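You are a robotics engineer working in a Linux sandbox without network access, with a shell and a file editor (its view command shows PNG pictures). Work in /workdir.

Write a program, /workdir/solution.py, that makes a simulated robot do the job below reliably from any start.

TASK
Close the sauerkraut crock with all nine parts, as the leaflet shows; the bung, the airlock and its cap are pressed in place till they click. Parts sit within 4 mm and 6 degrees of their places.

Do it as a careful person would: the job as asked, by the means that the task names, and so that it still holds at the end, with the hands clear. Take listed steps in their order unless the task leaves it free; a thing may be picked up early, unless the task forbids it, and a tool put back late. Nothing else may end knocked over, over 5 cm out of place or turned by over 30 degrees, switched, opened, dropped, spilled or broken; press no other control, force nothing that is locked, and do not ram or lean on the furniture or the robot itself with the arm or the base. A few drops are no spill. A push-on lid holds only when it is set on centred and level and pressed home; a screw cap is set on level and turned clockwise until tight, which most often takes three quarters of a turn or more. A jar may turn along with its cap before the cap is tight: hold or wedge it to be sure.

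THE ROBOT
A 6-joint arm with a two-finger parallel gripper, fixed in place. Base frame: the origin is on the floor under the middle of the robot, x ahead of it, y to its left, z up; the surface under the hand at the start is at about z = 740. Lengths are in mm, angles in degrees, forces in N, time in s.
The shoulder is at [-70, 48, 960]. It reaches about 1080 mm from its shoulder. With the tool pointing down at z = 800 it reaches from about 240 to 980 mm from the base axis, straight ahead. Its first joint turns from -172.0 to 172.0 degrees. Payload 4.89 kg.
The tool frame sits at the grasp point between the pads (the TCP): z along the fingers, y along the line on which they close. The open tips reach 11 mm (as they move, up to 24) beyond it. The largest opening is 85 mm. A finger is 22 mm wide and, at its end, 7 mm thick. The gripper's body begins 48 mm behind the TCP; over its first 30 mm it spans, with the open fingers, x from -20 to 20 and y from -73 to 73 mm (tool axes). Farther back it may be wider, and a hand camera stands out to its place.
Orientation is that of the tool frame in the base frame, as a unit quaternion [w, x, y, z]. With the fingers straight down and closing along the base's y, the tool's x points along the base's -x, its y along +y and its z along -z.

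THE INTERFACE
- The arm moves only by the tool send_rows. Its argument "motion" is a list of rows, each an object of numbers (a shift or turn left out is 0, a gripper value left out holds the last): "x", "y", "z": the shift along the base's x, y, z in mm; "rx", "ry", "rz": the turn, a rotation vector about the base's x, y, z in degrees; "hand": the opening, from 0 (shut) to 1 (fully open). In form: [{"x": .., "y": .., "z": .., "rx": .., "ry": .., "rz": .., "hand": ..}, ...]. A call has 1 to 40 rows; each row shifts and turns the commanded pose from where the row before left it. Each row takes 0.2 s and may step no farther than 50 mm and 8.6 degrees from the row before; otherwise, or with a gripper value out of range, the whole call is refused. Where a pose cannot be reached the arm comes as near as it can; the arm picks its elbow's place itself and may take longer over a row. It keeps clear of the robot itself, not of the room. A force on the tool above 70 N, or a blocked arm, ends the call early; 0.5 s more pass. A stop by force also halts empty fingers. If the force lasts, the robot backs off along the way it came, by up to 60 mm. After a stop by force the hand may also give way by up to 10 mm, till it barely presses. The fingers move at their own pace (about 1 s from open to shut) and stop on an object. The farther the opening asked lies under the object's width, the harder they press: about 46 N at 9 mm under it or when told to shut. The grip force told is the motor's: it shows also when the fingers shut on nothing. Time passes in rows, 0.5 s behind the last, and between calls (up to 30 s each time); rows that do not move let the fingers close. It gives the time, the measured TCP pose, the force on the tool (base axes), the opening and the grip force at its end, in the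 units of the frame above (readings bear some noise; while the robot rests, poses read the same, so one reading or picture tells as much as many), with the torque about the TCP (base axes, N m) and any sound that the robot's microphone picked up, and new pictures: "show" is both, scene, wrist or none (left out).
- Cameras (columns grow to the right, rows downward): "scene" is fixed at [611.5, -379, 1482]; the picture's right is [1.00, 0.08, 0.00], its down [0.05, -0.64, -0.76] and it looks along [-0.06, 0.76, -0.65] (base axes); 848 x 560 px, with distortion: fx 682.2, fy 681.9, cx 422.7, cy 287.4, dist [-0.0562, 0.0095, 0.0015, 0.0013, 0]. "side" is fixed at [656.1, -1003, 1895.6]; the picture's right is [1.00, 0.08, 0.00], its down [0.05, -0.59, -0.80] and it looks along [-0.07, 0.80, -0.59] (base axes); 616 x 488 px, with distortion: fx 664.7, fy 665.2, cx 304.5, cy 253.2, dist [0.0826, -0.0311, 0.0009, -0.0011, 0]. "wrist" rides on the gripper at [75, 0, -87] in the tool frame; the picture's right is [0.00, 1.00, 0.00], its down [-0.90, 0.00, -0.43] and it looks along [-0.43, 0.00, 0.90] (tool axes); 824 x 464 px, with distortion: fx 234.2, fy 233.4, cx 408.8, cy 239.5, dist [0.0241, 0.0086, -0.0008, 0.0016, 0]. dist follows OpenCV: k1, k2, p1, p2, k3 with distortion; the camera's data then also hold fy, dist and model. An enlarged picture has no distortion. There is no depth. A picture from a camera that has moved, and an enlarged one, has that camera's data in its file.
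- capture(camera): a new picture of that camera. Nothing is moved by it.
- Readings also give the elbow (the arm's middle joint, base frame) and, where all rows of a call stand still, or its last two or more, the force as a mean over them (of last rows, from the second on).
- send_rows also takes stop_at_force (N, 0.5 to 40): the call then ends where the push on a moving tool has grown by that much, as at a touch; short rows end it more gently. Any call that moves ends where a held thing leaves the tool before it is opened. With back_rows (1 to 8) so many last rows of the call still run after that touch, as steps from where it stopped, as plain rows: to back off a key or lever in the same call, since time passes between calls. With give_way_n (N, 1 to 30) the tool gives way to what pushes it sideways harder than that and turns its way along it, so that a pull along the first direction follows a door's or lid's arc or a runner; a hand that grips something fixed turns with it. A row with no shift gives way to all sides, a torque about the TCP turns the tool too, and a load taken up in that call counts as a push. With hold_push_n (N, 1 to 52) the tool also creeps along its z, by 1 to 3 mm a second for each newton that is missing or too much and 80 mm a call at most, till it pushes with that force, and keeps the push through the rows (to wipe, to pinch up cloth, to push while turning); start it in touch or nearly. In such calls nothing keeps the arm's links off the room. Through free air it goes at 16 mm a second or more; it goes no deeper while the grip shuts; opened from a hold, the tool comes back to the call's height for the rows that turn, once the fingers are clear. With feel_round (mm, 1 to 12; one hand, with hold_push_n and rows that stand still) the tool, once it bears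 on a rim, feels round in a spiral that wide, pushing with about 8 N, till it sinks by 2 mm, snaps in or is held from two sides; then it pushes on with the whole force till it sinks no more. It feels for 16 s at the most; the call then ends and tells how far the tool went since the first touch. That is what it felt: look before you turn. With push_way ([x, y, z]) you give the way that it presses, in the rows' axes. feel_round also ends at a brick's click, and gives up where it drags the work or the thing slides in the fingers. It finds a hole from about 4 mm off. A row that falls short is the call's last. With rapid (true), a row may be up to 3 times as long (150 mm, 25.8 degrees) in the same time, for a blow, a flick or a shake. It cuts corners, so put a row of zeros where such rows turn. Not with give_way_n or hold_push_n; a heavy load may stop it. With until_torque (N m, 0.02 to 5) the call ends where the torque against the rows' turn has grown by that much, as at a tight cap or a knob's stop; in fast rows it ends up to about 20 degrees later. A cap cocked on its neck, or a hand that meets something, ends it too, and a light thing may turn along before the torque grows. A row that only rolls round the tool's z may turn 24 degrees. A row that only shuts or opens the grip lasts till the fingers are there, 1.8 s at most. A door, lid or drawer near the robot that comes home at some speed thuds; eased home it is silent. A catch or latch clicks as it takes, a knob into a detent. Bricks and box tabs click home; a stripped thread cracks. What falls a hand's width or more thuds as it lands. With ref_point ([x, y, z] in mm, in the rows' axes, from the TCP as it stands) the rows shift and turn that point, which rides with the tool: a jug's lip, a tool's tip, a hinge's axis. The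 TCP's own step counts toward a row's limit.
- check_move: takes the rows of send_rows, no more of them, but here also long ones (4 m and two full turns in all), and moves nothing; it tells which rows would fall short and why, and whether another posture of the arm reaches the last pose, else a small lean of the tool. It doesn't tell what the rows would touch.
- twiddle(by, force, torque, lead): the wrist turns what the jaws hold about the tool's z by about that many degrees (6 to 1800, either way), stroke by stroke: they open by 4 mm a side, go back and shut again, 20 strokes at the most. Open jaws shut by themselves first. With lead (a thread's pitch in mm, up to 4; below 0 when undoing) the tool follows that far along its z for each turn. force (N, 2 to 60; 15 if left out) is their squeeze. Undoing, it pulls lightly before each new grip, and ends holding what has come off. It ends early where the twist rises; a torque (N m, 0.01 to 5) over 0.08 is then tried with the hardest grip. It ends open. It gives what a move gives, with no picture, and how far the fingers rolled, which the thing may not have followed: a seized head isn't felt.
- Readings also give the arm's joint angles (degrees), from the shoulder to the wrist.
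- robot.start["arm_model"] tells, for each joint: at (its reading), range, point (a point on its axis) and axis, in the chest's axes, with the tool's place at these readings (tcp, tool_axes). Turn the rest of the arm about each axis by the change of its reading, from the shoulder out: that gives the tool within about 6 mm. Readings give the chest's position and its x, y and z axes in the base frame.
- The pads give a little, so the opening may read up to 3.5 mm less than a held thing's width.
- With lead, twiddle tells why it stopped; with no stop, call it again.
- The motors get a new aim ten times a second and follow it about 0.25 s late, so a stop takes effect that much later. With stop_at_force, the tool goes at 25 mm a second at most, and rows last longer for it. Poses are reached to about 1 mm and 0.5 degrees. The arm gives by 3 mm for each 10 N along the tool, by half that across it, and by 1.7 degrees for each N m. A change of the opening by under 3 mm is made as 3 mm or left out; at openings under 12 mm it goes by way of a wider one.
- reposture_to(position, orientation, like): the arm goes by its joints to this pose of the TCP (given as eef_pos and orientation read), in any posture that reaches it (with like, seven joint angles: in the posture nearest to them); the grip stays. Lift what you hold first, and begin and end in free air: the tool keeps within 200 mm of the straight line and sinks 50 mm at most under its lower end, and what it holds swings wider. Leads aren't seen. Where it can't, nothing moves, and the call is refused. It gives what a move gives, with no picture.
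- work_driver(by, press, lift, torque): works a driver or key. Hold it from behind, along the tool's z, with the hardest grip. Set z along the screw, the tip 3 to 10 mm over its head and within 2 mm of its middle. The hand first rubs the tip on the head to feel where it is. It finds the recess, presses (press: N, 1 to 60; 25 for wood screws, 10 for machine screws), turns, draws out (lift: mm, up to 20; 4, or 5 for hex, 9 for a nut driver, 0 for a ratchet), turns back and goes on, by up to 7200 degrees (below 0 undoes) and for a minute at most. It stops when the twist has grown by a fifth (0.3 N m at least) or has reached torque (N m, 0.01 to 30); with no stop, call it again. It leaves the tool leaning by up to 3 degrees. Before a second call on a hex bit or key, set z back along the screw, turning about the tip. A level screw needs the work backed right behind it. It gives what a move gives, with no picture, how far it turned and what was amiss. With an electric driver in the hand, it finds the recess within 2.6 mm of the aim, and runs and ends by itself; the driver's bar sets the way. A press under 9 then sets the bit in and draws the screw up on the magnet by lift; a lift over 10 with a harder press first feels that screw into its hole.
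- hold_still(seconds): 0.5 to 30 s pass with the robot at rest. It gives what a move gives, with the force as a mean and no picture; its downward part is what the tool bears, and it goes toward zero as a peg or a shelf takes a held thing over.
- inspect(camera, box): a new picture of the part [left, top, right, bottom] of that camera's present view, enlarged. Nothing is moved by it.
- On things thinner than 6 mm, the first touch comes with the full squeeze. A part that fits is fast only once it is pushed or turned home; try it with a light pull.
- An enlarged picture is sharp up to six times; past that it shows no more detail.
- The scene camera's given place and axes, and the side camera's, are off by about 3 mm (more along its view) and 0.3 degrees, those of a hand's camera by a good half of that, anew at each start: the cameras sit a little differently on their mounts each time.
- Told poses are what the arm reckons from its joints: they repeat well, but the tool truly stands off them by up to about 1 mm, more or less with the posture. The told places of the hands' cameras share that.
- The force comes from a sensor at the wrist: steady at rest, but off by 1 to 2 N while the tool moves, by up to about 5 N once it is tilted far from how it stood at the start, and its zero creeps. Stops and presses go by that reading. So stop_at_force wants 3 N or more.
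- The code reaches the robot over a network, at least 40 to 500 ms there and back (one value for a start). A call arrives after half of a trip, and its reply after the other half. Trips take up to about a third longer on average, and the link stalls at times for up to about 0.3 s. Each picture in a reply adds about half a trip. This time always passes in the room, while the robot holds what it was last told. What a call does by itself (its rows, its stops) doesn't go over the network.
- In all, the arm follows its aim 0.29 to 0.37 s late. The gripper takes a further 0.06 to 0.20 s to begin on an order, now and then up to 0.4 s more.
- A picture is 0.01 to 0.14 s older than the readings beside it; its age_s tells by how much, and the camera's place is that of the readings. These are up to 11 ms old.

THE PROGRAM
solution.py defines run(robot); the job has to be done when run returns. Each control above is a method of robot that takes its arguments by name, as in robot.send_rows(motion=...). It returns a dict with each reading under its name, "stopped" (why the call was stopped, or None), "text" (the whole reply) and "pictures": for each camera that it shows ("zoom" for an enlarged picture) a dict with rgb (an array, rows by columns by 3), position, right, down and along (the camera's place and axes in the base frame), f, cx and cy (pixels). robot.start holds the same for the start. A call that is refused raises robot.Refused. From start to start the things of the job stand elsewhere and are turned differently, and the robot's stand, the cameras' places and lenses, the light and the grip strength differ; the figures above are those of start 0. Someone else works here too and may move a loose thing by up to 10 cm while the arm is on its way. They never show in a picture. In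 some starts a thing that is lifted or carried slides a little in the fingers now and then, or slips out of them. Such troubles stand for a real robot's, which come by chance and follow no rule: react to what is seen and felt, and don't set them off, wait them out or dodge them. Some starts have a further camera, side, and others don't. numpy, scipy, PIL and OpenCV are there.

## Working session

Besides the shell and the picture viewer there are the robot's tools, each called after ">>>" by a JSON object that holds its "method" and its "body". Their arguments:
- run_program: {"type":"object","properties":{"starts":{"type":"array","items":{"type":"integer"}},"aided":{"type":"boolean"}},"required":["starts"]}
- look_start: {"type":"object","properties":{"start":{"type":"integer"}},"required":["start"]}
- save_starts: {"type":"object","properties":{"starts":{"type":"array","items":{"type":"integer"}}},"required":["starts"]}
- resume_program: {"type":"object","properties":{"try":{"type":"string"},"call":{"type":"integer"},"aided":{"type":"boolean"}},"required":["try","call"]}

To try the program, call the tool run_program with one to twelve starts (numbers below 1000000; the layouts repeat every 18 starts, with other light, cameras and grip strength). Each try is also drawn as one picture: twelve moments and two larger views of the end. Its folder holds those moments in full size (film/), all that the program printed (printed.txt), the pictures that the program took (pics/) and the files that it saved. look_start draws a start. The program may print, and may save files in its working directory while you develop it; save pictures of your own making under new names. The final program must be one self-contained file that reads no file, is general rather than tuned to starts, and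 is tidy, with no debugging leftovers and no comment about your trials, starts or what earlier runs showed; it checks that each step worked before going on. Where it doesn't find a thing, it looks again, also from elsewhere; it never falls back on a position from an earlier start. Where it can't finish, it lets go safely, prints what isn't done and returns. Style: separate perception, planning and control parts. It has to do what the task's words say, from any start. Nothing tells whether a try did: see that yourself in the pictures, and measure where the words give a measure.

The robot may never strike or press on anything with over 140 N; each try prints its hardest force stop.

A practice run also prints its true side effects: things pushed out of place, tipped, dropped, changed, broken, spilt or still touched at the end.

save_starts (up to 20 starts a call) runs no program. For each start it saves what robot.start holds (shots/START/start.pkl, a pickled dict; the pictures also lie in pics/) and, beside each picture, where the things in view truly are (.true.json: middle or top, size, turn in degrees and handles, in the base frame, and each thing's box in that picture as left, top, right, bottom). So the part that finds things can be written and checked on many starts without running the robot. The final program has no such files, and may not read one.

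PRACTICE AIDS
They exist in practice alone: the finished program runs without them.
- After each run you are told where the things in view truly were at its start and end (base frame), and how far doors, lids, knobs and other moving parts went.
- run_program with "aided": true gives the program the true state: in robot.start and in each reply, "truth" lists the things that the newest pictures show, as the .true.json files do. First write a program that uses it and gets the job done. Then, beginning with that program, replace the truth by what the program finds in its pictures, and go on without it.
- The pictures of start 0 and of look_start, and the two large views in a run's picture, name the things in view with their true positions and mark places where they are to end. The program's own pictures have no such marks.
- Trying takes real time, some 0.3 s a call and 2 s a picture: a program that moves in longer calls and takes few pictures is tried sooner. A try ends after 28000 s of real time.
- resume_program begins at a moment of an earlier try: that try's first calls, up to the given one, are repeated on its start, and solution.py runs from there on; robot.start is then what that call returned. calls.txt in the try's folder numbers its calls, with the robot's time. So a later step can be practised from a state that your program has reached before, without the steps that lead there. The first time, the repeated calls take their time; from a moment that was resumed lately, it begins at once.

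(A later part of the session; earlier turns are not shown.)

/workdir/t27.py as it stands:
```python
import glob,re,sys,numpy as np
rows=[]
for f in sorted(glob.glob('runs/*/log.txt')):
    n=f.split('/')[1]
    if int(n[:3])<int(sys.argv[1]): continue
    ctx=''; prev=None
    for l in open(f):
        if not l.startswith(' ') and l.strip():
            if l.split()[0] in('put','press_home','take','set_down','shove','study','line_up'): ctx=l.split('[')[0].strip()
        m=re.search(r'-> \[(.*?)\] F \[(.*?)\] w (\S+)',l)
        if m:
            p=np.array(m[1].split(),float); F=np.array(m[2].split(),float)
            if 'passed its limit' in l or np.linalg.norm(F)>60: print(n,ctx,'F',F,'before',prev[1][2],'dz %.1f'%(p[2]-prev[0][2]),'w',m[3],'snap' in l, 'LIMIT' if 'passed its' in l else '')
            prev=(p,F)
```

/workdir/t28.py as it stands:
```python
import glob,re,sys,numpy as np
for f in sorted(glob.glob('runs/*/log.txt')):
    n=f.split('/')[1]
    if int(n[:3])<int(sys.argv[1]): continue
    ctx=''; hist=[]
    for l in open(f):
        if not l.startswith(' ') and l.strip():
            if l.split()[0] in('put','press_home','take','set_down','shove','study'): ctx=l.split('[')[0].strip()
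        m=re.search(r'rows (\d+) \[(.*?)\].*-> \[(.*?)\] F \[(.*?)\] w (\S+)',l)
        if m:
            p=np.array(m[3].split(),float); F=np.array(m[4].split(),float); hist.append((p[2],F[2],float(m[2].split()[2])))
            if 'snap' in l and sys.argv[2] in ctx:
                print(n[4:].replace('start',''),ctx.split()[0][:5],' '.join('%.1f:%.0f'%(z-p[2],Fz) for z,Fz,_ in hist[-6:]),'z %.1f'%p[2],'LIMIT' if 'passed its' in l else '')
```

>>> {"method": "run_program", "body": {"starts": [126,130,151,134,138,114,117,118]}}

```text
start 126: the program ran to its end; ended at 798 s after 355 calls; force stops 0; side effects: none; picture: runs/051_start126/film.png
truly, at the start (base frame, mm): sauerkraut crock middle [521.0, 354.0, 800.0], turned -143.0 degrees; press plate middle [515.0, 699.0, 770.0], turned -45.0 degrees; half-moon weight middle [603.0, 550.0, 769.0], turned -11.0 degrees; half-moon weight middle [392.0, 814.0, 769.0], turned 80.0 degrees; crock seal middle [348.0, 595.0, 757.0], turned -172.0 degrees; crock lid middle [948.0, 344.0, 770.0], turned -25.0 degrees; airlock float middle [658.0, 289.0, 769.0], turned -153.0 degrees; rubber bung middle [852.0, 128.0, 752.0], turned -116.0 degrees; airlock middle [702.0, 332.0, 770.0], turned 140.0 degrees; airlock cap middle [740.0, 153.0, 752.0], turned -73.0 degrees
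truly, at the end (base frame, mm): sauerkraut crock middle [520.0, 354.0, 800.0], turned -143.0 degrees; press plate middle [518.0, 350.0, 821.0], turned -57.0 degrees; half-moon weight middle [496.0, 378.0, 827.0], turned 37.0 degrees; half-moon weight middle [540.0, 323.0, 826.0], turned -142.0 degrees; crock seal middle [515.0, 349.0, 853.0], turned 120.0 degrees; crock lid middle [513.0, 348.0, 870.0], turned 37.0 degrees; airlock float middle [508.0, 344.0, 924.0], turned -137.0 degrees; rubber bung middle [512.0, 346.0, 889.0], turned -37.0 degrees; airlock middle [510.0, 344.0, 915.0], turned 68.0 degrees; airlock cap middle [507.0, 341.0, 946.0], turned -37.0 degrees
weight 1: the fingers didn't close on it as they should
The crock is closed.

start 130: the program ran to its end; ended at 639 s after 343 calls; force stops 1, the hardest at 84 N; side effects: none; picture: runs/051_start130/film.png
truly, at the start (base frame, mm): sauerkraut crock middle [459.0, 271.0, 800.0], turned 58.0 degrees; press plate middle [556.0, 476.0, 770.0], turned 68.0 degrees; half-moon weight middle [375.0, 450.0, 769.0], turned 131.0 degrees; half-moon weight middle [401.0, 720.0, 769.0], turned -45.0 degrees; crock seal middle [307.0, 605.0, 757.0], turned -45.0 degrees; crock lid middle [761.0, 342.0, 770.0], turned 167.0 degrees; airlock float middle [672.0, 214.0, 769.0], turned -109.0 degrees; rubber bung middle [706.0, 33.0, 752.0], turned 41.0 degrees; airlock middle [688.0, 102.0, 770.0], turned -88.0 degrees; airlock cap middle [791.0, 44.0, 758.0], turned 73.0 degrees
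truly, at the end (base frame, mm): sauerkraut crock middle [459.0, 271.0, 800.0], turned 58.0 degrees; press plate middle [456.0, 268.0, 821.0], turned 71.0 degrees; half-moon weight middle [426.0, 288.0, 825.0], turned 59.0 degrees; half-moon weight middle [487.0, 250.0, 827.0], turned -121.0 degrees; crock seal middle [455.0, 267.0, 853.0], turned -93.0 degrees; crock lid middle [454.0, 266.0, 870.0], turned -117.0 degrees; airlock float middle [447.0, 260.0, 924.0], turned -107.0 degrees; rubber bung middle [452.0, 264.0, 889.0], turned 68.0 degrees; airlock middle [450.0, 262.0, 915.0], turned -175.0 degrees; airlock cap middle [447.0, 259.0, 946.0], turned 147.0 degrees
airlock: it isn't where it was; looking again
The crock is closed.

start 151: the program ran to its end; ended at 626 s after 363 calls; force stops 1, the hardest at 99 N; side effects: none; picture: runs/051_start151/film.png
truly, at the start (base frame, mm): sauerkraut crock middle [446.0, 391.0, 803.0], turned 131.0 degrees; press plate middle [539.0, 567.0, 770.0], turned 69.0 degrees; half-moon weight middle [346.0, 581.0, 769.0], turned 46.0 degrees; half-moon weight middle [331.0, 861.0, 769.0], turned -45.0 degrees; crock seal middle [237.0, 746.0, 757.0], turned -45.0 degrees; crock lid middle [803.0, 421.0, 770.0], turned -70.0 degrees; airlock float middle [605.0, 200.0, 757.0], turned -175.0 degrees; rubber bung middle [631.0, 261.0, 764.0], turned 116.0 degrees; airlock middle [657.0, 355.0, 770.0], turned 150.0 degrees; airlock cap middle [492.0, 221.0, 746.0], turned -55.0 degrees; yellow t-shirt middle [889.0, 116.0, 772.0], its own corners (two of the hem, then the upper outer ends) [[948.0, 63.0, 741.0], [891.0, 108.0, 741.0], [924.0, 220.0, 741.0], [874.0, 23.0, 741.0]], the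 middle of its top edge [846.0, 191.0, 745.0], 20% lying open
truly, at the end (base frame, mm): sauerkraut crock middle [445.0, 390.0, 803.0], turned 131.0 degrees; press plate middle [442.0, 385.0, 823.0], turned 16.0 degrees; half-moon weight middle [465.0, 408.0, 834.0], turned -49.0 degrees; half-moon weight middle [413.0, 362.0, 822.0], turned 131.0 degrees; crock seal middle [439.0, 383.0, 856.0], turned -66.0 degrees; crock lid middle [436.0, 381.0, 872.0], turned -57.0 degrees; airlock float middle [427.0, 373.0, 926.0], turned 177.0 degrees; rubber bung middle [434.0, 379.0, 891.0], turned -119.0 degrees; airlock middle [431.0, 376.0, 916.0], turned -12.0 degrees; airlock cap middle [427.0, 372.0, 948.0], turned -19.0 degrees; yellow t-shirt middle [889.0, 116.0, 772.0], its own corners (two of the hem, then the upper outer ends) [[948.0, 63.0, 741.0], [891.0, 108.0, 741.0], [924.0, 220.0, 741.0], [874.0, 23.0, 741.0]], the middle of its top edge [846.0, 191.0, 745.0], 20% lying open
plate: the fingers didn't close on it as they should
The crock is closed.

start 134: the program ran to its end; ended at 617 s after 348 calls; force stops 0; side effects: none; picture: runs/051_start134/film.png
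truly, at the start (base frame, mm): sauerkraut crock middle [505.0, 315.0, 802.0], turned 35.0 degrees; press plate middle [515.0, 628.0, 770.0], turned -45.0 degrees; half-moon weight middle [357.0, 419.0, 762.0], turned 28.0 degrees; half-moon weight middle [437.0, 755.0, 769.0], turned -45.0 degrees; crock seal middle [343.0, 640.0, 757.0], turned -45.0 degrees; crock lid middle [846.0, 357.0, 770.0], turned -16.0 degrees; airlock float middle [898.0, 100.0, 757.0], turned -45.0 degrees; rubber bung middle [681.0, 223.0, 764.0], turned -18.0 degrees; airlock middle [867.0, 58.0, 758.0], turned -33.0 degrees; airlock cap middle [643.0, 77.0, 746.0], turned -170.0 degrees; green work board middle [615.0, 431.0, 754.0], turned -45.0 degrees
truly, at the end (base frame, mm): sauerkraut crock middle [504.0, 315.0, 802.0], turned 35.0 degrees; press plate middle [500.0, 312.0, 822.0], turned -70.0 degrees; half-moon weight middle [521.0, 283.0, 826.0], turned -145.0 degrees; half-moon weight middle [481.0, 341.0, 828.0], turned 34.0 degrees; crock seal middle [499.0, 308.0, 854.0], turned -53.0 degrees; crock lid middle [498.0, 307.0, 871.0], turned -69.0 degrees; airlock float middle [491.0, 302.0, 925.0], turned -46.0 degrees; rubber bung middle [496.0, 305.0, 890.0], turned -32.0 degrees; airlock middle [493.0, 303.0, 915.0], turned 61.0 degrees; airlock cap middle [490.0, 300.0, 947.0], turned -119.0 degrees; green work board middle [615.0, 431.0, 754.0], turned -45.0 degrees
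weight 1: it isn't where it was; looking again
The crock is closed.

start 138: the program ran to its end; ended at 587 s after 332 calls; force stops 1, the hardest at 87 N; side effects: none; picture: runs/051_start138/film.png
truly, at the start (base frame, mm): sauerkraut crock middle [585.0, 293.0, 801.0], turned 116.0 degrees; press plate middle [550.0, 663.0, 770.0], turned -45.0 degrees; half-moon weight middle [463.0, 425.0, 765.0], turned -153.0 degrees; half-moon weight middle [472.0, 791.0, 769.0], turned -45.0 degrees; crock seal middle [301.0, 613.0, 757.0], turned 142.0 degrees; crock lid middle [853.0, 393.0, 770.0], turned -133.0 degrees; airlock float middle [903.0, 95.0, 750.0], turned -134.0 degrees; rubber bung middle [742.0, 122.0, 752.0], turned -132.0 degrees; airlock middle [868.0, 196.0, 770.0], turned -34.0 degrees; airlock cap middle [812.0, 94.0, 754.0], turned -78.0 degrees; green work board middle [650.0, 467.0, 754.0], turned -45.0 degrees
truly, at the end (base frame, mm): sauerkraut crock middle [585.0, 292.0, 801.0], turned 116.0 degrees; press plate middle [583.0, 290.0, 821.0], turned -67.0 degrees; half-moon weight middle [614.0, 304.0, 830.0], turned -65.0 degrees; half-moon weight middle [550.0, 275.0, 822.0], turned 116.0 degrees; crock seal middle [580.0, 287.0, 854.0], turned 156.0 degrees; crock lid middle [578.0, 288.0, 871.0], turned -133.0 degrees; airlock float middle [573.0, 281.0, 925.0], turned 57.0 degrees; rubber bung middle [576.0, 286.0, 889.0], turned -107.0 degrees; airlock middle [574.0, 284.0, 915.0], turned 43.0 degrees; airlock cap middle [571.0, 281.0, 947.0], turned -45.0 degrees; green work board middle [651.0, 467.0, 754.0], turned -45.0 degrees
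weight 1: it sits badly
The crock is closed.

start 114: the program ran to its end; ended at 723 s after 332 calls; force stops 0; side effects: none; picture: runs/051_start114/film.png
truly, at the start (base frame, mm): sauerkraut crock middle [558.0, 443.0, 804.0], turned -45.0 degrees; press plate middle [479.0, 663.0, 770.0], turned -45.0 degrees; half-moon weight middle [486.0, 282.0, 761.0], turned 98.0 degrees; half-moon weight middle [401.0, 791.0, 769.0], turned -45.0 degrees; crock seal middle [307.0, 675.0, 757.0], turned -45.0 degrees; crock lid middle [891.0, 379.0, 768.0], turned -54.0 degrees; airlock float middle [696.0, 311.0, 769.0], turned 86.0 degrees; rubber bung middle [651.0, 279.0, 764.0], turned -97.0 degrees; airlock middle [528.0, 209.0, 758.0], turned -5.0 degrees; airlock cap middle [675.0, 46.0, 746.0], turned -3.0 degrees; green work board middle [580.0, 467.0, 754.0], turned -45.0 degrees
truly, at the end (base frame, mm): sauerkraut crock middle [558.0, 443.0, 804.0], turned -45.0 degrees; press plate middle [558.0, 444.0, 825.0], turned -73.0 degrees; half-moon weight middle [534.0, 418.0, 830.0], turned 136.0 degrees; half-moon weight middle [584.0, 468.0, 830.0], turned -44.0 degrees; crock seal middle [558.0, 444.0, 857.0], turned -73.0 degrees; crock lid middle [558.0, 444.0, 874.0], turned -137.0 degrees; airlock float middle [558.0, 444.0, 929.0], turned 115.0 degrees; rubber bung middle [558.0, 444.0, 893.0], turned -49.0 degrees; airlock middle [558.0, 444.0, 919.0], turned 55.0 degrees; airlock cap middle [558.0, 444.0, 951.0], turned 5.0 degrees; green work board middle [580.0, 467.0, 754.0], turned -45.0 degrees
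The crock is closed.

start 117: the program ran to its end; ended at 627 s after 358 calls; force stops 0; side effects: none; picture: runs/051_start117/film.png
truly, at the start (base frame, mm): sauerkraut crock middle [638.0, 424.0, 804.0], turned -139.0 degrees; press plate middle [550.0, 734.0, 770.0], turned -45.0 degrees; half-moon weight middle [441.0, 541.0, 768.0], turned -125.0 degrees; half-moon weight middle [472.0, 861.0, 769.0], turned -45.0 degrees; crock seal middle [378.0, 746.0, 757.0], turned -45.0 degrees; crock lid middle [814.0, 539.0, 770.0], turned -44.0 degrees; airlock float middle [832.0, 133.0, 757.0], turned 147.0 degrees; rubber bung middle [706.0, 237.0, 752.0], turned 97.0 degrees; airlock middle [867.0, 183.0, 770.0], turned -118.0 degrees; airlock cap middle [780.0, 195.0, 754.0], turned 162.0 degrees
truly, at the end (base frame, mm): sauerkraut crock middle [639.0, 424.0, 804.0], turned -139.0 degrees; press plate middle [638.0, 423.0, 825.0], turned -62.0 degrees; half-moon weight middle [663.0, 398.0, 830.0], turned -137.0 degrees; half-moon weight middle [615.0, 450.0, 830.0], turned 42.0 degrees; crock seal middle [638.0, 424.0, 857.0], turned -106.0 degrees; crock lid middle [639.0, 424.0, 874.0], turned -44.0 degrees; airlock float middle [638.0, 425.0, 929.0], turned -100.0 degrees; rubber bung middle [639.0, 424.0, 893.0], turned 118.0 degrees; airlock middle [639.0, 424.0, 919.0], turned -131.0 degrees; airlock cap middle [639.0, 424.0, 951.0], turned -100.0 degrees
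airlock: it lies the other way round
The crock is closed.

start 118: the program ran to its end; ended at 771 s after 375 calls; force stops 0; side effects: none; picture: runs/051_start118/film.png
truly, at the start (base frame, mm): sauerkraut crock middle [573.0, 499.0, 804.0], turned 65.0 degrees; press plate middle [515.0, 769.0, 770.0], turned -45.0 degrees; half-moon weight middle [419.0, 653.0, 769.0], turned -45.0 degrees; half-moon weight middle [437.0, 897.0, 769.0], turned -45.0 degrees; crock seal middle [343.0, 781.0, 757.0], turned -45.0 degrees; crock lid middle [896.0, 516.0, 768.0], turned -82.0 degrees; airlock float middle [728.0, 222.0, 757.0], turned -114.0 degrees; rubber bung middle [819.0, 242.0, 764.0], turned -145.0 degrees; airlock middle [640.0, 317.0, 758.0], turned -147.0 degrees; airlock cap middle [785.0, 300.0, 758.0], turned 61.0 degrees; green work board middle [615.0, 573.0, 754.0], turned -45.0 degrees
truly, at the end (base frame, mm): sauerkraut crock middle [573.0, 499.0, 804.0], turned 65.0 degrees; press plate middle [573.0, 500.0, 825.0], turned -51.0 degrees; half-moon weight middle [541.0, 514.0, 830.0], turned 64.0 degrees; half-moon weight middle [604.0, 485.0, 830.0], turned -115.0 degrees; crock seal middle [573.0, 499.0, 857.0], turned -58.0 degrees; crock lid middle [573.0, 499.0, 874.0], turned -83.0 degrees; airlock float middle [573.0, 499.0, 929.0], turned -139.0 degrees; rubber bung middle [573.0, 499.0, 893.0], turned -55.0 degrees; airlock middle [573.0, 499.0, 919.0], turned -27.0 degrees; airlock cap middle [573.0, 499.0, 951.0], turned 80.0 degrees; green work board middle [615.0, 573.0, 754.0], turned -45.0 degrees
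weight 1: the fingers didn't close on it as they should
The crock is closed.
```

```bash
cd /workdir; python3 t27.py 51; python3 t28.py 51 bung; for s in 130 151 138; do grep -B5 -A3 "passed its limit" runs/051_start$s/log.txt | cut -c1-200; echo; done
```

```text
051_start130 press_home bung F [ 0.7 -4.5 43.9] before 40.4 dz -3.9 w 10.00 True LIMIT
051_start138 press_home bung F [ 2.3 -2.2 38.3] before 29.8 dz -3.3 w 10.40 True LIMIT
051_start151 press_home bung F [ 0.6 -2.5 41. ] before 37.2 dz -3.4 w 10.10 True LIMIT
114 press 5.3:15 4.7:19 4.0:23 3.7:26 3.4:30 0.0:30 z 931.8 
117 press 5.0:21 4.5:25 3.9:29 3.6:33 3.0:36 0.0:35 z 931.4 
118 press 5.3:18 5.3:21 4.9:24 4.3:28 3.9:32 0.0:31 z 931.5 
126 press 14.1:-1 5.8:-1 5.6:5 4.8:9 4.4:12 0.0:10 z 926.4 
130 press 5.4:19 4.9:23 4.5:28 4.2:35 3.9:40 0.0:44 z 926.6 LIMIT
134 press 5.4:10 4.9:14 4.8:18 4.3:25 3.8:30 0.0:30 z 928.1 
138 press 4.7:11 4.1:15 3.8:21 3.6:26 3.3:30 0.0:38 z 927.4 LIMIT
151 press 5.4:17 4.8:22 3.9:27 3.6:33 3.4:37 0.0:41 z 928.7 LIMIT
   #205 t389.2 rows 6 [-0.3 -0.1 -2.5]   -> [447.4 260.1 932. ] F [-2.3 -2.8 18.9] w 10.00 0.40  
   #206 t391.3 rows 6 [-0.4  0.3 -2.5]   -> [448.  260.6 931.5] F [-0.4 -3.1 23.2] w 10.00 0.30  
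   #207 t393.3 rows 6 [-0.5  0.  -2.6]   -> [448.4 260.6 931.1] F [ 0.5 -2.2 28.3] w 10.00 0.10  
   #208 t395.4 rows 6 [-0.5  0.2 -2.5]   -> [448.8 260.5 930.8] F [-0.3 -2.5 35.1] w 10.00 0.40  
   #209 t397.4 rows 6 [-0.8  0.3 -2.6]   -> [448.8 260.6 930.5] F [ 0.4 -3.3 40.4] w 10.00 0.00  
   #210 t398.9 rows 6 [-0.6  0.2 -2.6]   -> [446.6 260.1 926.6] F [ 0.7 -4.5 43.9] w 10.00 0.20 stopped in row 5: the force on the tool passed its limit at 84 N (the readings are from after the st {'h
   #211 t400.1 rows 2 [0. 0. 0.]   -> [446.8 260.1 926.7] F [-1.7 -1.2  2.1] w 10.00 0.10  
   #212 t401.6 rows 3 [-0.2 -0.1  1.2]   -> [447.  260.4 927.8] F [-0.3 -0.9 -0. ] w 10.00 0.10  
   #213 t403.0 rows 3 [-1.1 -1.6 17.9]   -> [446.  259.5 945.3] F [ 0.  -0.9 -0.6] w 10.00 0.10  

   #220 t390.3 rows 6 [ 0.  -0.1 -2.5]   -> [429.2 372.4 934.1] F [-2.8 -2.5 16.6] w 10.10 0.00  
   #221 t392.2 rows 6 [-0.1  0.1 -2.5]   -> [430.1 372.9 933.5] F [-2.1 -2.5 21.6] w 10.10 0.10  
   #222 t394.1 rows 6 [-0.5 -0.1 -2.6]   -> [430.4 373.2 932.6] F [ 0.1 -2.4 27. ] w 10.10 0.00  
   #223 t396.0 rows 6 [-0.3 -0.1 -2.6]   -> [430.6 373.1 932.3] F [-1.6 -1.7 32.6] w 10.10 0.10  
   #224 t397.9 rows 6 [-0.5  0.1 -2.6]   -> [430.8 373.3 932.1] F [-0.4 -1.8 37.2] w 10.10 0.10  
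   #225 t400.0 rows 6 [-0.4  0.1 -2.6]   -> [429.  372.6 928.7] F [ 0.6 -2.5 41. ] w 10.10 0.00 stopped in row 6: the force on the tool passed its limit at 99 N (the readings are from after the st {'h
   #226 t401.1 rows 2 [0. 0. 0.]   -> [429.  372.5 928.7] F [0.1 0.  0.9] w 10.10 0.00  
   #227 t402.4 rows 3 [-0.1 -0.1  1. ]   -> [428.8 372.4 929.5] F [-0.   0.1 -0.1] w 10.10 0.10  
   #228 t403.9 rows 4 [-1.9 -1.8 17.8]   -> [427.5 370.5 947.2] F [-0.3  0.3 -0.3] w 10.10 0.00  

   #199 t355.4 rows 6 [-0.1 -0.1 -2.5]   -> [573.6 282.6 932.1] F [ 0.5 -0.7 11.2] w 10.40 0.00  
   #200 t357.4 rows 6 [-0.5  0.1 -2.6]   -> [574.  283.  931.5] F [ 3.4 -1.4 15.3] w 10.40 0.30  
   #201 t359.3 rows 6 [-0.3 -0.2 -2.6]   -> [574.3 282.9 931.2] F [ 1.3 -0.4 20.8] w 10.40 0.40  
   #202 t361.3 rows 6 [-0.6  0.1 -2.6]   -> [574.4 283.2 931. ] F [ 2.9 -1.7 25.6] w 10.40 0.10  
   #203 t363.2 rows 6 [-0.5 -0.2 -2.6]   -> [574.3 282.9 930.7] F [ 4.3  0.4 29.8] w 10.40 0.20  
   #204 t364.6 rows 6 [-0.2  0.3 -2.5]   -> [572.6 282.9 927.4] F [ 2.3 -2.2 38.3] w 10.40 0.10 stopped in row 5: the force on the tool passed its limit at 87 N (the readings are from after the st {'h
   #205 t365.7 rows 2 [0. 0. 0.]   -> [572.6 282.9 927.4] F [-0.  -0.   3.5] w 10.40 0.10  
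   #206 t367.1 rows 3 [-0.1 -0.1  1.3]   -> [572.7 282.7 928.3] F [ 0.2 -0.4  1.1] w 10.40 0.00  
   #207 t368.6 rows 4 [-1.6 -1.4 17.9]   -> [571.2 281.7 946.2] F [-0.1 -0.5  0.6] w 10.40 0.00  
```

```bash
cd /workdir && ls && wc -l src/*.py && ls -t | head
```

```text
build.py
chk.py
cnt
dev.py
ed.py
explib.py
geo.py
geo2.py
geo3.py
geo4.py
geo5.py
geo6.py
lg.sh
mont.py
pics
rs.sh
runs
shots
show.py
solution.py
src
src_bak1
start0
t1.py
t10.py
t11.py
t12.py
t13.py
t14.py
t15.py
t16.py
t17.py
t18.py
t19.py
t2.py
t20.py
t21.py
t22.py
t23.py
t24.py
t25.py
t26.py
t27.py
t28.py
t3.py
t4.py
t5.py
t6.py
t7.py
t8.py
t9.py
truths.pkl
v
x_collect.py
x_e.py
x_e_press.py
x_fault.py
x_log.py
x_resume.py
x_truth.py
xh.py
    16 src/00_head.py
   405 src/10_geometry.py
    51 src/20_shapes.py
   137 src/25_robot.py
   150 src/28_world.py
   182 src/30_fit.py
   329 src/40_find.py
    73 src/45_eyes.py
   362 src/50_plan.py
   132 src/60_control.py
   233 src/65_lookout.py
   170 src/70_handler.py
   145 src/80_job.py
  2385 total
runs
solution.py
x_e.py
x_e_press.py
cnt
src_bak1
t28.py
t27.py
t26.py
```

```bash
cd /workdir && cat src/60_control.py src/80_job.py
```

```text
# ======================================================================================
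# Control
# ======================================================================================

STILL = {"x": 0.0}
GIVE = 0.35                 # mm for each newton, a little less than the arm truly gives


class Arm:
    """Sends moves to the robot and keeps its latest readings."""

    def __init__(self, robot):
        self.robot = robot
        self.snaps = 0
        self._note(robot.start)

    def listen(self, reply):
        self.snaps += any(sound in str(reply.get("heard")) for sound in ("snap", "click"))

    def _note(self, reply):
        w, x, y, z = reply["orientation"]
        self.tool = Pose(Rotation.from_quat([x, y, z, w]).as_matrix(), reply["eef_pos"])
        self.opening = reply["grip_width"]
        self.squeeze = reply["finger_force"]
        self.force = np.array(reply.get("mean force", reply["ft_force"]))
        self.stopped = reply["stopped"] or next((key for key in reply if key.startswith("out of reach")), None)
        self.listen(reply)

    def _send(self, rows, **options):
        for first in range(0, len(rows), 40):
            try:
                self._note(self.robot.send_rows(motion=rows[first:first + 40], **options))
            except self.robot.Refused as refusal:
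                self.stopped = str(refusal)
            if self.stopped:
                return False
        return True

    def _rows(self, poses, pace):
        rows, last = [], self.tool
        for pose in poses:
            shift, spin = pose.p - last.p, rotvec(pose.R @ last.R.T)
            count = math.ceil(max(length(shift) / pace, length(spin) / min(8.0, pace / 3), 1e-6))
            rows += [dict(zip(("x", "y", "z", "rx", "ry", "rz"), (np.r_[shift, spin] / count).tolist()))] * count
            last = pose
        return rows

    def move(self, poses, pace=45.0, rest=3):
        """Move through free air, by `pace` mm a row at most."""
        if not self._send(self._rows(poses, pace) + [STILL] * rest):
            raise Trouble(self.stopped)

    def nudge(self, shift, rest=2):
        return self._send(self._rows([self.tool.shifted(shift)], 4) + [STILL] * rest)

    def settle_at(self, pose, tolerance=0.45):
        """Make small moves till the joints' friction no longer keeps the tool off a pose."""
        for _ in range(3):
            if length(pose.p - self.tool.p) > tolerance:
                self.nudge(0.75 * (pose.p - self.tool.p))

    def feel(self, pose, force, pace):
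        """Move toward a pose, but stop at a touch; tell whether the way was free."""
        if self._send(self._rows([pose], pace), stop_at_force=force):
            return True
        if "as much as was asked" not in self.stopped:
            raise Trouble(self.stopped)
        return False

    def press(self, way, force, travel, unloaded, steadiness=0.0):
        """Push step by step till a snap, a force or a travel; then ease off.

        `unloaded` is the reading of the force in free air. The tool gives way to the sides, but each step takes
        back the share `steadiness` of that drift.
        """
        start, snaps = self.tool.p, self.snaps
        for _ in range(40):
            push, gone = (unloaded - self.force) @ way, (self.tool.p - start) @ way
            if self.snaps > snaps or push > force - 1 or gone > travel:
                break
            aside = GIVE / 3 * (self.force - unloaded + push * way) - steadiness * (self.tool.p - start - gone * way)
            if not self.nudge(np.clip(GIVE * (force - push), 1, 2.5) * way + aside, rest=5):
                self._send([STILL] * 2)     # for a steady reading of the force
                break
        self.ease_off(way, unloaded)

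    def feel_round(self, way, unloaded):
        """Let a held part that bears on a rim find its opening."""
        self._send([STILL] * 5, hold_push_n=10, push_way=way.tolist(), feel_round=3)
        self.ease_off(way, unloaded)

    def ease_off(self, way, unloaded):
        """Take the load off, so that neither the arm nor a springy seat jumps when the fingers let go."""
        for _ in range(7):
            load = self.force - unloaded
            is_pushing = load @ way < -0.8
            if is_pushing or length(load) > 3:
                self.nudge(GIVE / 3 * (load + 2 * (load @ way) * way) - 0.5 * is_pushing * way)

    def set_opening(self, opening, rest=1):
        self._send([{"hand": float(np.clip(opening / FULL_OPENING, 0, 1))}] + [STILL] * rest)


class Mover:
    """Takes the hand, with what it holds, to a pose by a clear path."""

    def __init__(self, arm, world, planner):
        self.arm, self.world, self.planner = arm, world, planner
        self.way_out = None     # where to back off to from a tight place

    def back_off(self):
        if self.way_out is not None:
            offset = self.way_out - self.arm.tool.p
            self.arm.move([self.arm.tool.shifted(unit(offset) * min(length(offset), 18))], 6, rest=0)
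            self.arm.move([Pose(self.arm.tool.R, self.way_out)], 20, rest=2)
            self.way_out = None
            self.world.carry(self.arm.tool)

    def go(self, tool, headroom=45.0):
        """Paths keep over `headroom`, since something may have been put in the way."""
        self.back_off()
        world = self.world
        obstacles = world.bodies(world.held) + [world.fixed["table"].at(along_axis(TABLE_HEIGHT + headroom))]
        path = self.planner.route(self.arm.tool, tool, self.arm.opening, obstacles, world.load())
        try:
            self.arm.move(path)
        except Trouble as trouble:
            if "out of reach" in str(trouble) or "blocked" in str(trouble):
                self.planner.kinematics.barred.append(self.planner.kinematics.joints(tool))
            raise
        finally:
            world.carry(self.arm.tool)
# ======================================================================================
# The job
# ======================================================================================

TRIES = 10                  # for each part


class Job:
    """Puts the parts in one after the other, and goes on only when the last one is seen to be home."""

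    def __init__(self, robot):
        kinematics = Kinematics(robot.start)
        self.world, self.arm = World(), Arm(robot)
        self.parking = self.arm.tool
        self.eyes = Eyes(robot, self.arm, kinematics)
        self.planner = Planner(self.world, kinematics, self.eyes.whole["scene"].pose.p)
        self.mover = Mover(self.arm, self.world, self.planner)
        self.lookout = Lookout(self.world, self.eyes, self.planner, self.mover)
        self.handler = Handler(self.world, self.planner, self.mover, self.lookout)

    def get_bearings(self):
        """Find the things on the table, and measure the crock."""
        for _ in range(3):
            try:
                self.lookout.survey()
                self.lookout.study_crock()
                return
            except Trouble as trouble:
                print(f"first look: {trouble}")
        raise Trouble("the crock and its parts can't be made out")

    def fetch(self, name, is_lost):
        """Get a part into the hand, unless it sits in its seat. If need be, it is laid out better first."""
        world = self.world
        for _ in range(4):
            views, is_lost = self.lookout.find_and_study(name, is_lost), False
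            if world.is_near_home(name) and self.lookout.see_at_seat(name) and (
                    world.is_home(name) or world.is_entered(name)):
                return
            grip, station = self.planner.transfer(name, self.arm.tool, self.planner.place)
            if grip is not None:
                self.handler.take(name, grip, station, views)
                return
            if not (self.lay_out(name, views) or any(self.lay_out(other, self.lookout.find_and_study(other))
                                                     for other in world.neighbours(name, 50))):
                self.handler.shove(name)
        raise Trouble("no grip suits both its place and its seat")

    def lay_out(self, name, views):
        """Move a part to a free piece of the mat; tell whether there was a way to."""
        grip, station = self.planner.transfer(name, self.arm.tool, self.planner.rest)
        if grip is not None:
            self.handler.take(name, grip, station, views)
            self.handler.set_down()
        return grip is not None

    def secure(self, name, snaps):
        """See that a part is home; press it if it has to click and hasn't since `snaps` were counted."""
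        world, seat = self.world, SEATS[kind_of(name)]
        for presses in range(4):
            is_seen = self.lookout.see_at_seat(name)
            if seat.clicks and self.arm.snaps > snaps:
                if not (is_seen and world.is_home(name)):
                    world.loose[name] = Body(SHAPES[name], world.seats(name)[0])
                return
            if not is_seen:
                raise Trouble("it isn't in its seat")
            if world.is_home(name) and (not seat.clicks or presses == 3):
                return
            if not world.is_entered(name) or presses == 3:
                raise Trouble("it sits badly")
            self.handler.press_home(name)

    def recover(self, name, trouble):
        """Bring the hand and the world's picture in order after a trouble; tell whether to search for the part."""
        is_lost = bool(self.world.held) and not self.handler.is_holding()
        if is_lost:
            self.world.carry(self.arm.tool)
            self.world.slips.append((self.world.held, self.world.grip.width, self.world.grip.cost))
            self.world.held = None
        self.mover.back_off()
        if not self.world.held:
            self.arm.set_opening(FULL_OPENING)
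        if isinstance(trouble, CrockMoved):
            self.lookout.study_crock()
        elif isinstance(trouble, Blocked):
            self.lookout.study_neighbours(name)
        elif self.world.held and (self.world.held != name or isinstance(trouble, BadHold)):
            self.handler.set_down()
        return is_lost or isinstance(trouble, Missed) and not self.world.is_on_crock(name)

    def install(self, name):
        snaps, trouble = self.arm.snaps, None
        for _ in range(TRIES):
            try:
                is_lost = trouble is not None and self.recover(name, trouble)
                is_retry = bool(self.world.held)
                has_clicked = SEATS[kind_of(name)].clicks and self.arm.snaps > snaps
                if not (is_retry or has_clicked):
                    self.fetch(name, is_lost)
                if self.world.held:
                    self.handler.put(name, is_retry)
                self.secure(name, snaps)
                self.world.seated.append(name)
                return
            except Trouble as new_trouble:
                trouble = new_trouble
                print(f"{name}: {trouble}")
        raise Trouble(f"gave up on the {name}")

    def recheck(self, name):
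        """See that a part wasn't pushed off its place by the one after it."""
        self.world.seated.remove(name)
        self.install(name)

    def retire(self):
        """Set down what the hand still holds, and lift the hand clear of everything."""
        self.mover.back_off()
        if self.handler.is_holding():
            self.handler.set_down()
        self.arm.set_opening(FULL_OPENING)
        if "mat" in self.world.fixed:
            self.mover.go(self.parking, 120)

    def run(self):
        try:
            self.get_bearings()
            for name in ORDER:
                self.install(name)
                if name == "weight 2":
                    self.recheck("weight 1")
        except Trouble as trouble:
            print(f"Stopping: {trouble}.")
        for _ in range(3):
            try:
                self.retire()
                break
            except Trouble as trouble:
                print(f"drawing back: {trouble}")
        missing = [name for name in ORDER if name not in self.world.seated]
        print(f"Not done: {', '.join(missing)}." if missing else "The crock is closed.")


def run(robot):
    Job(robot).run()
```

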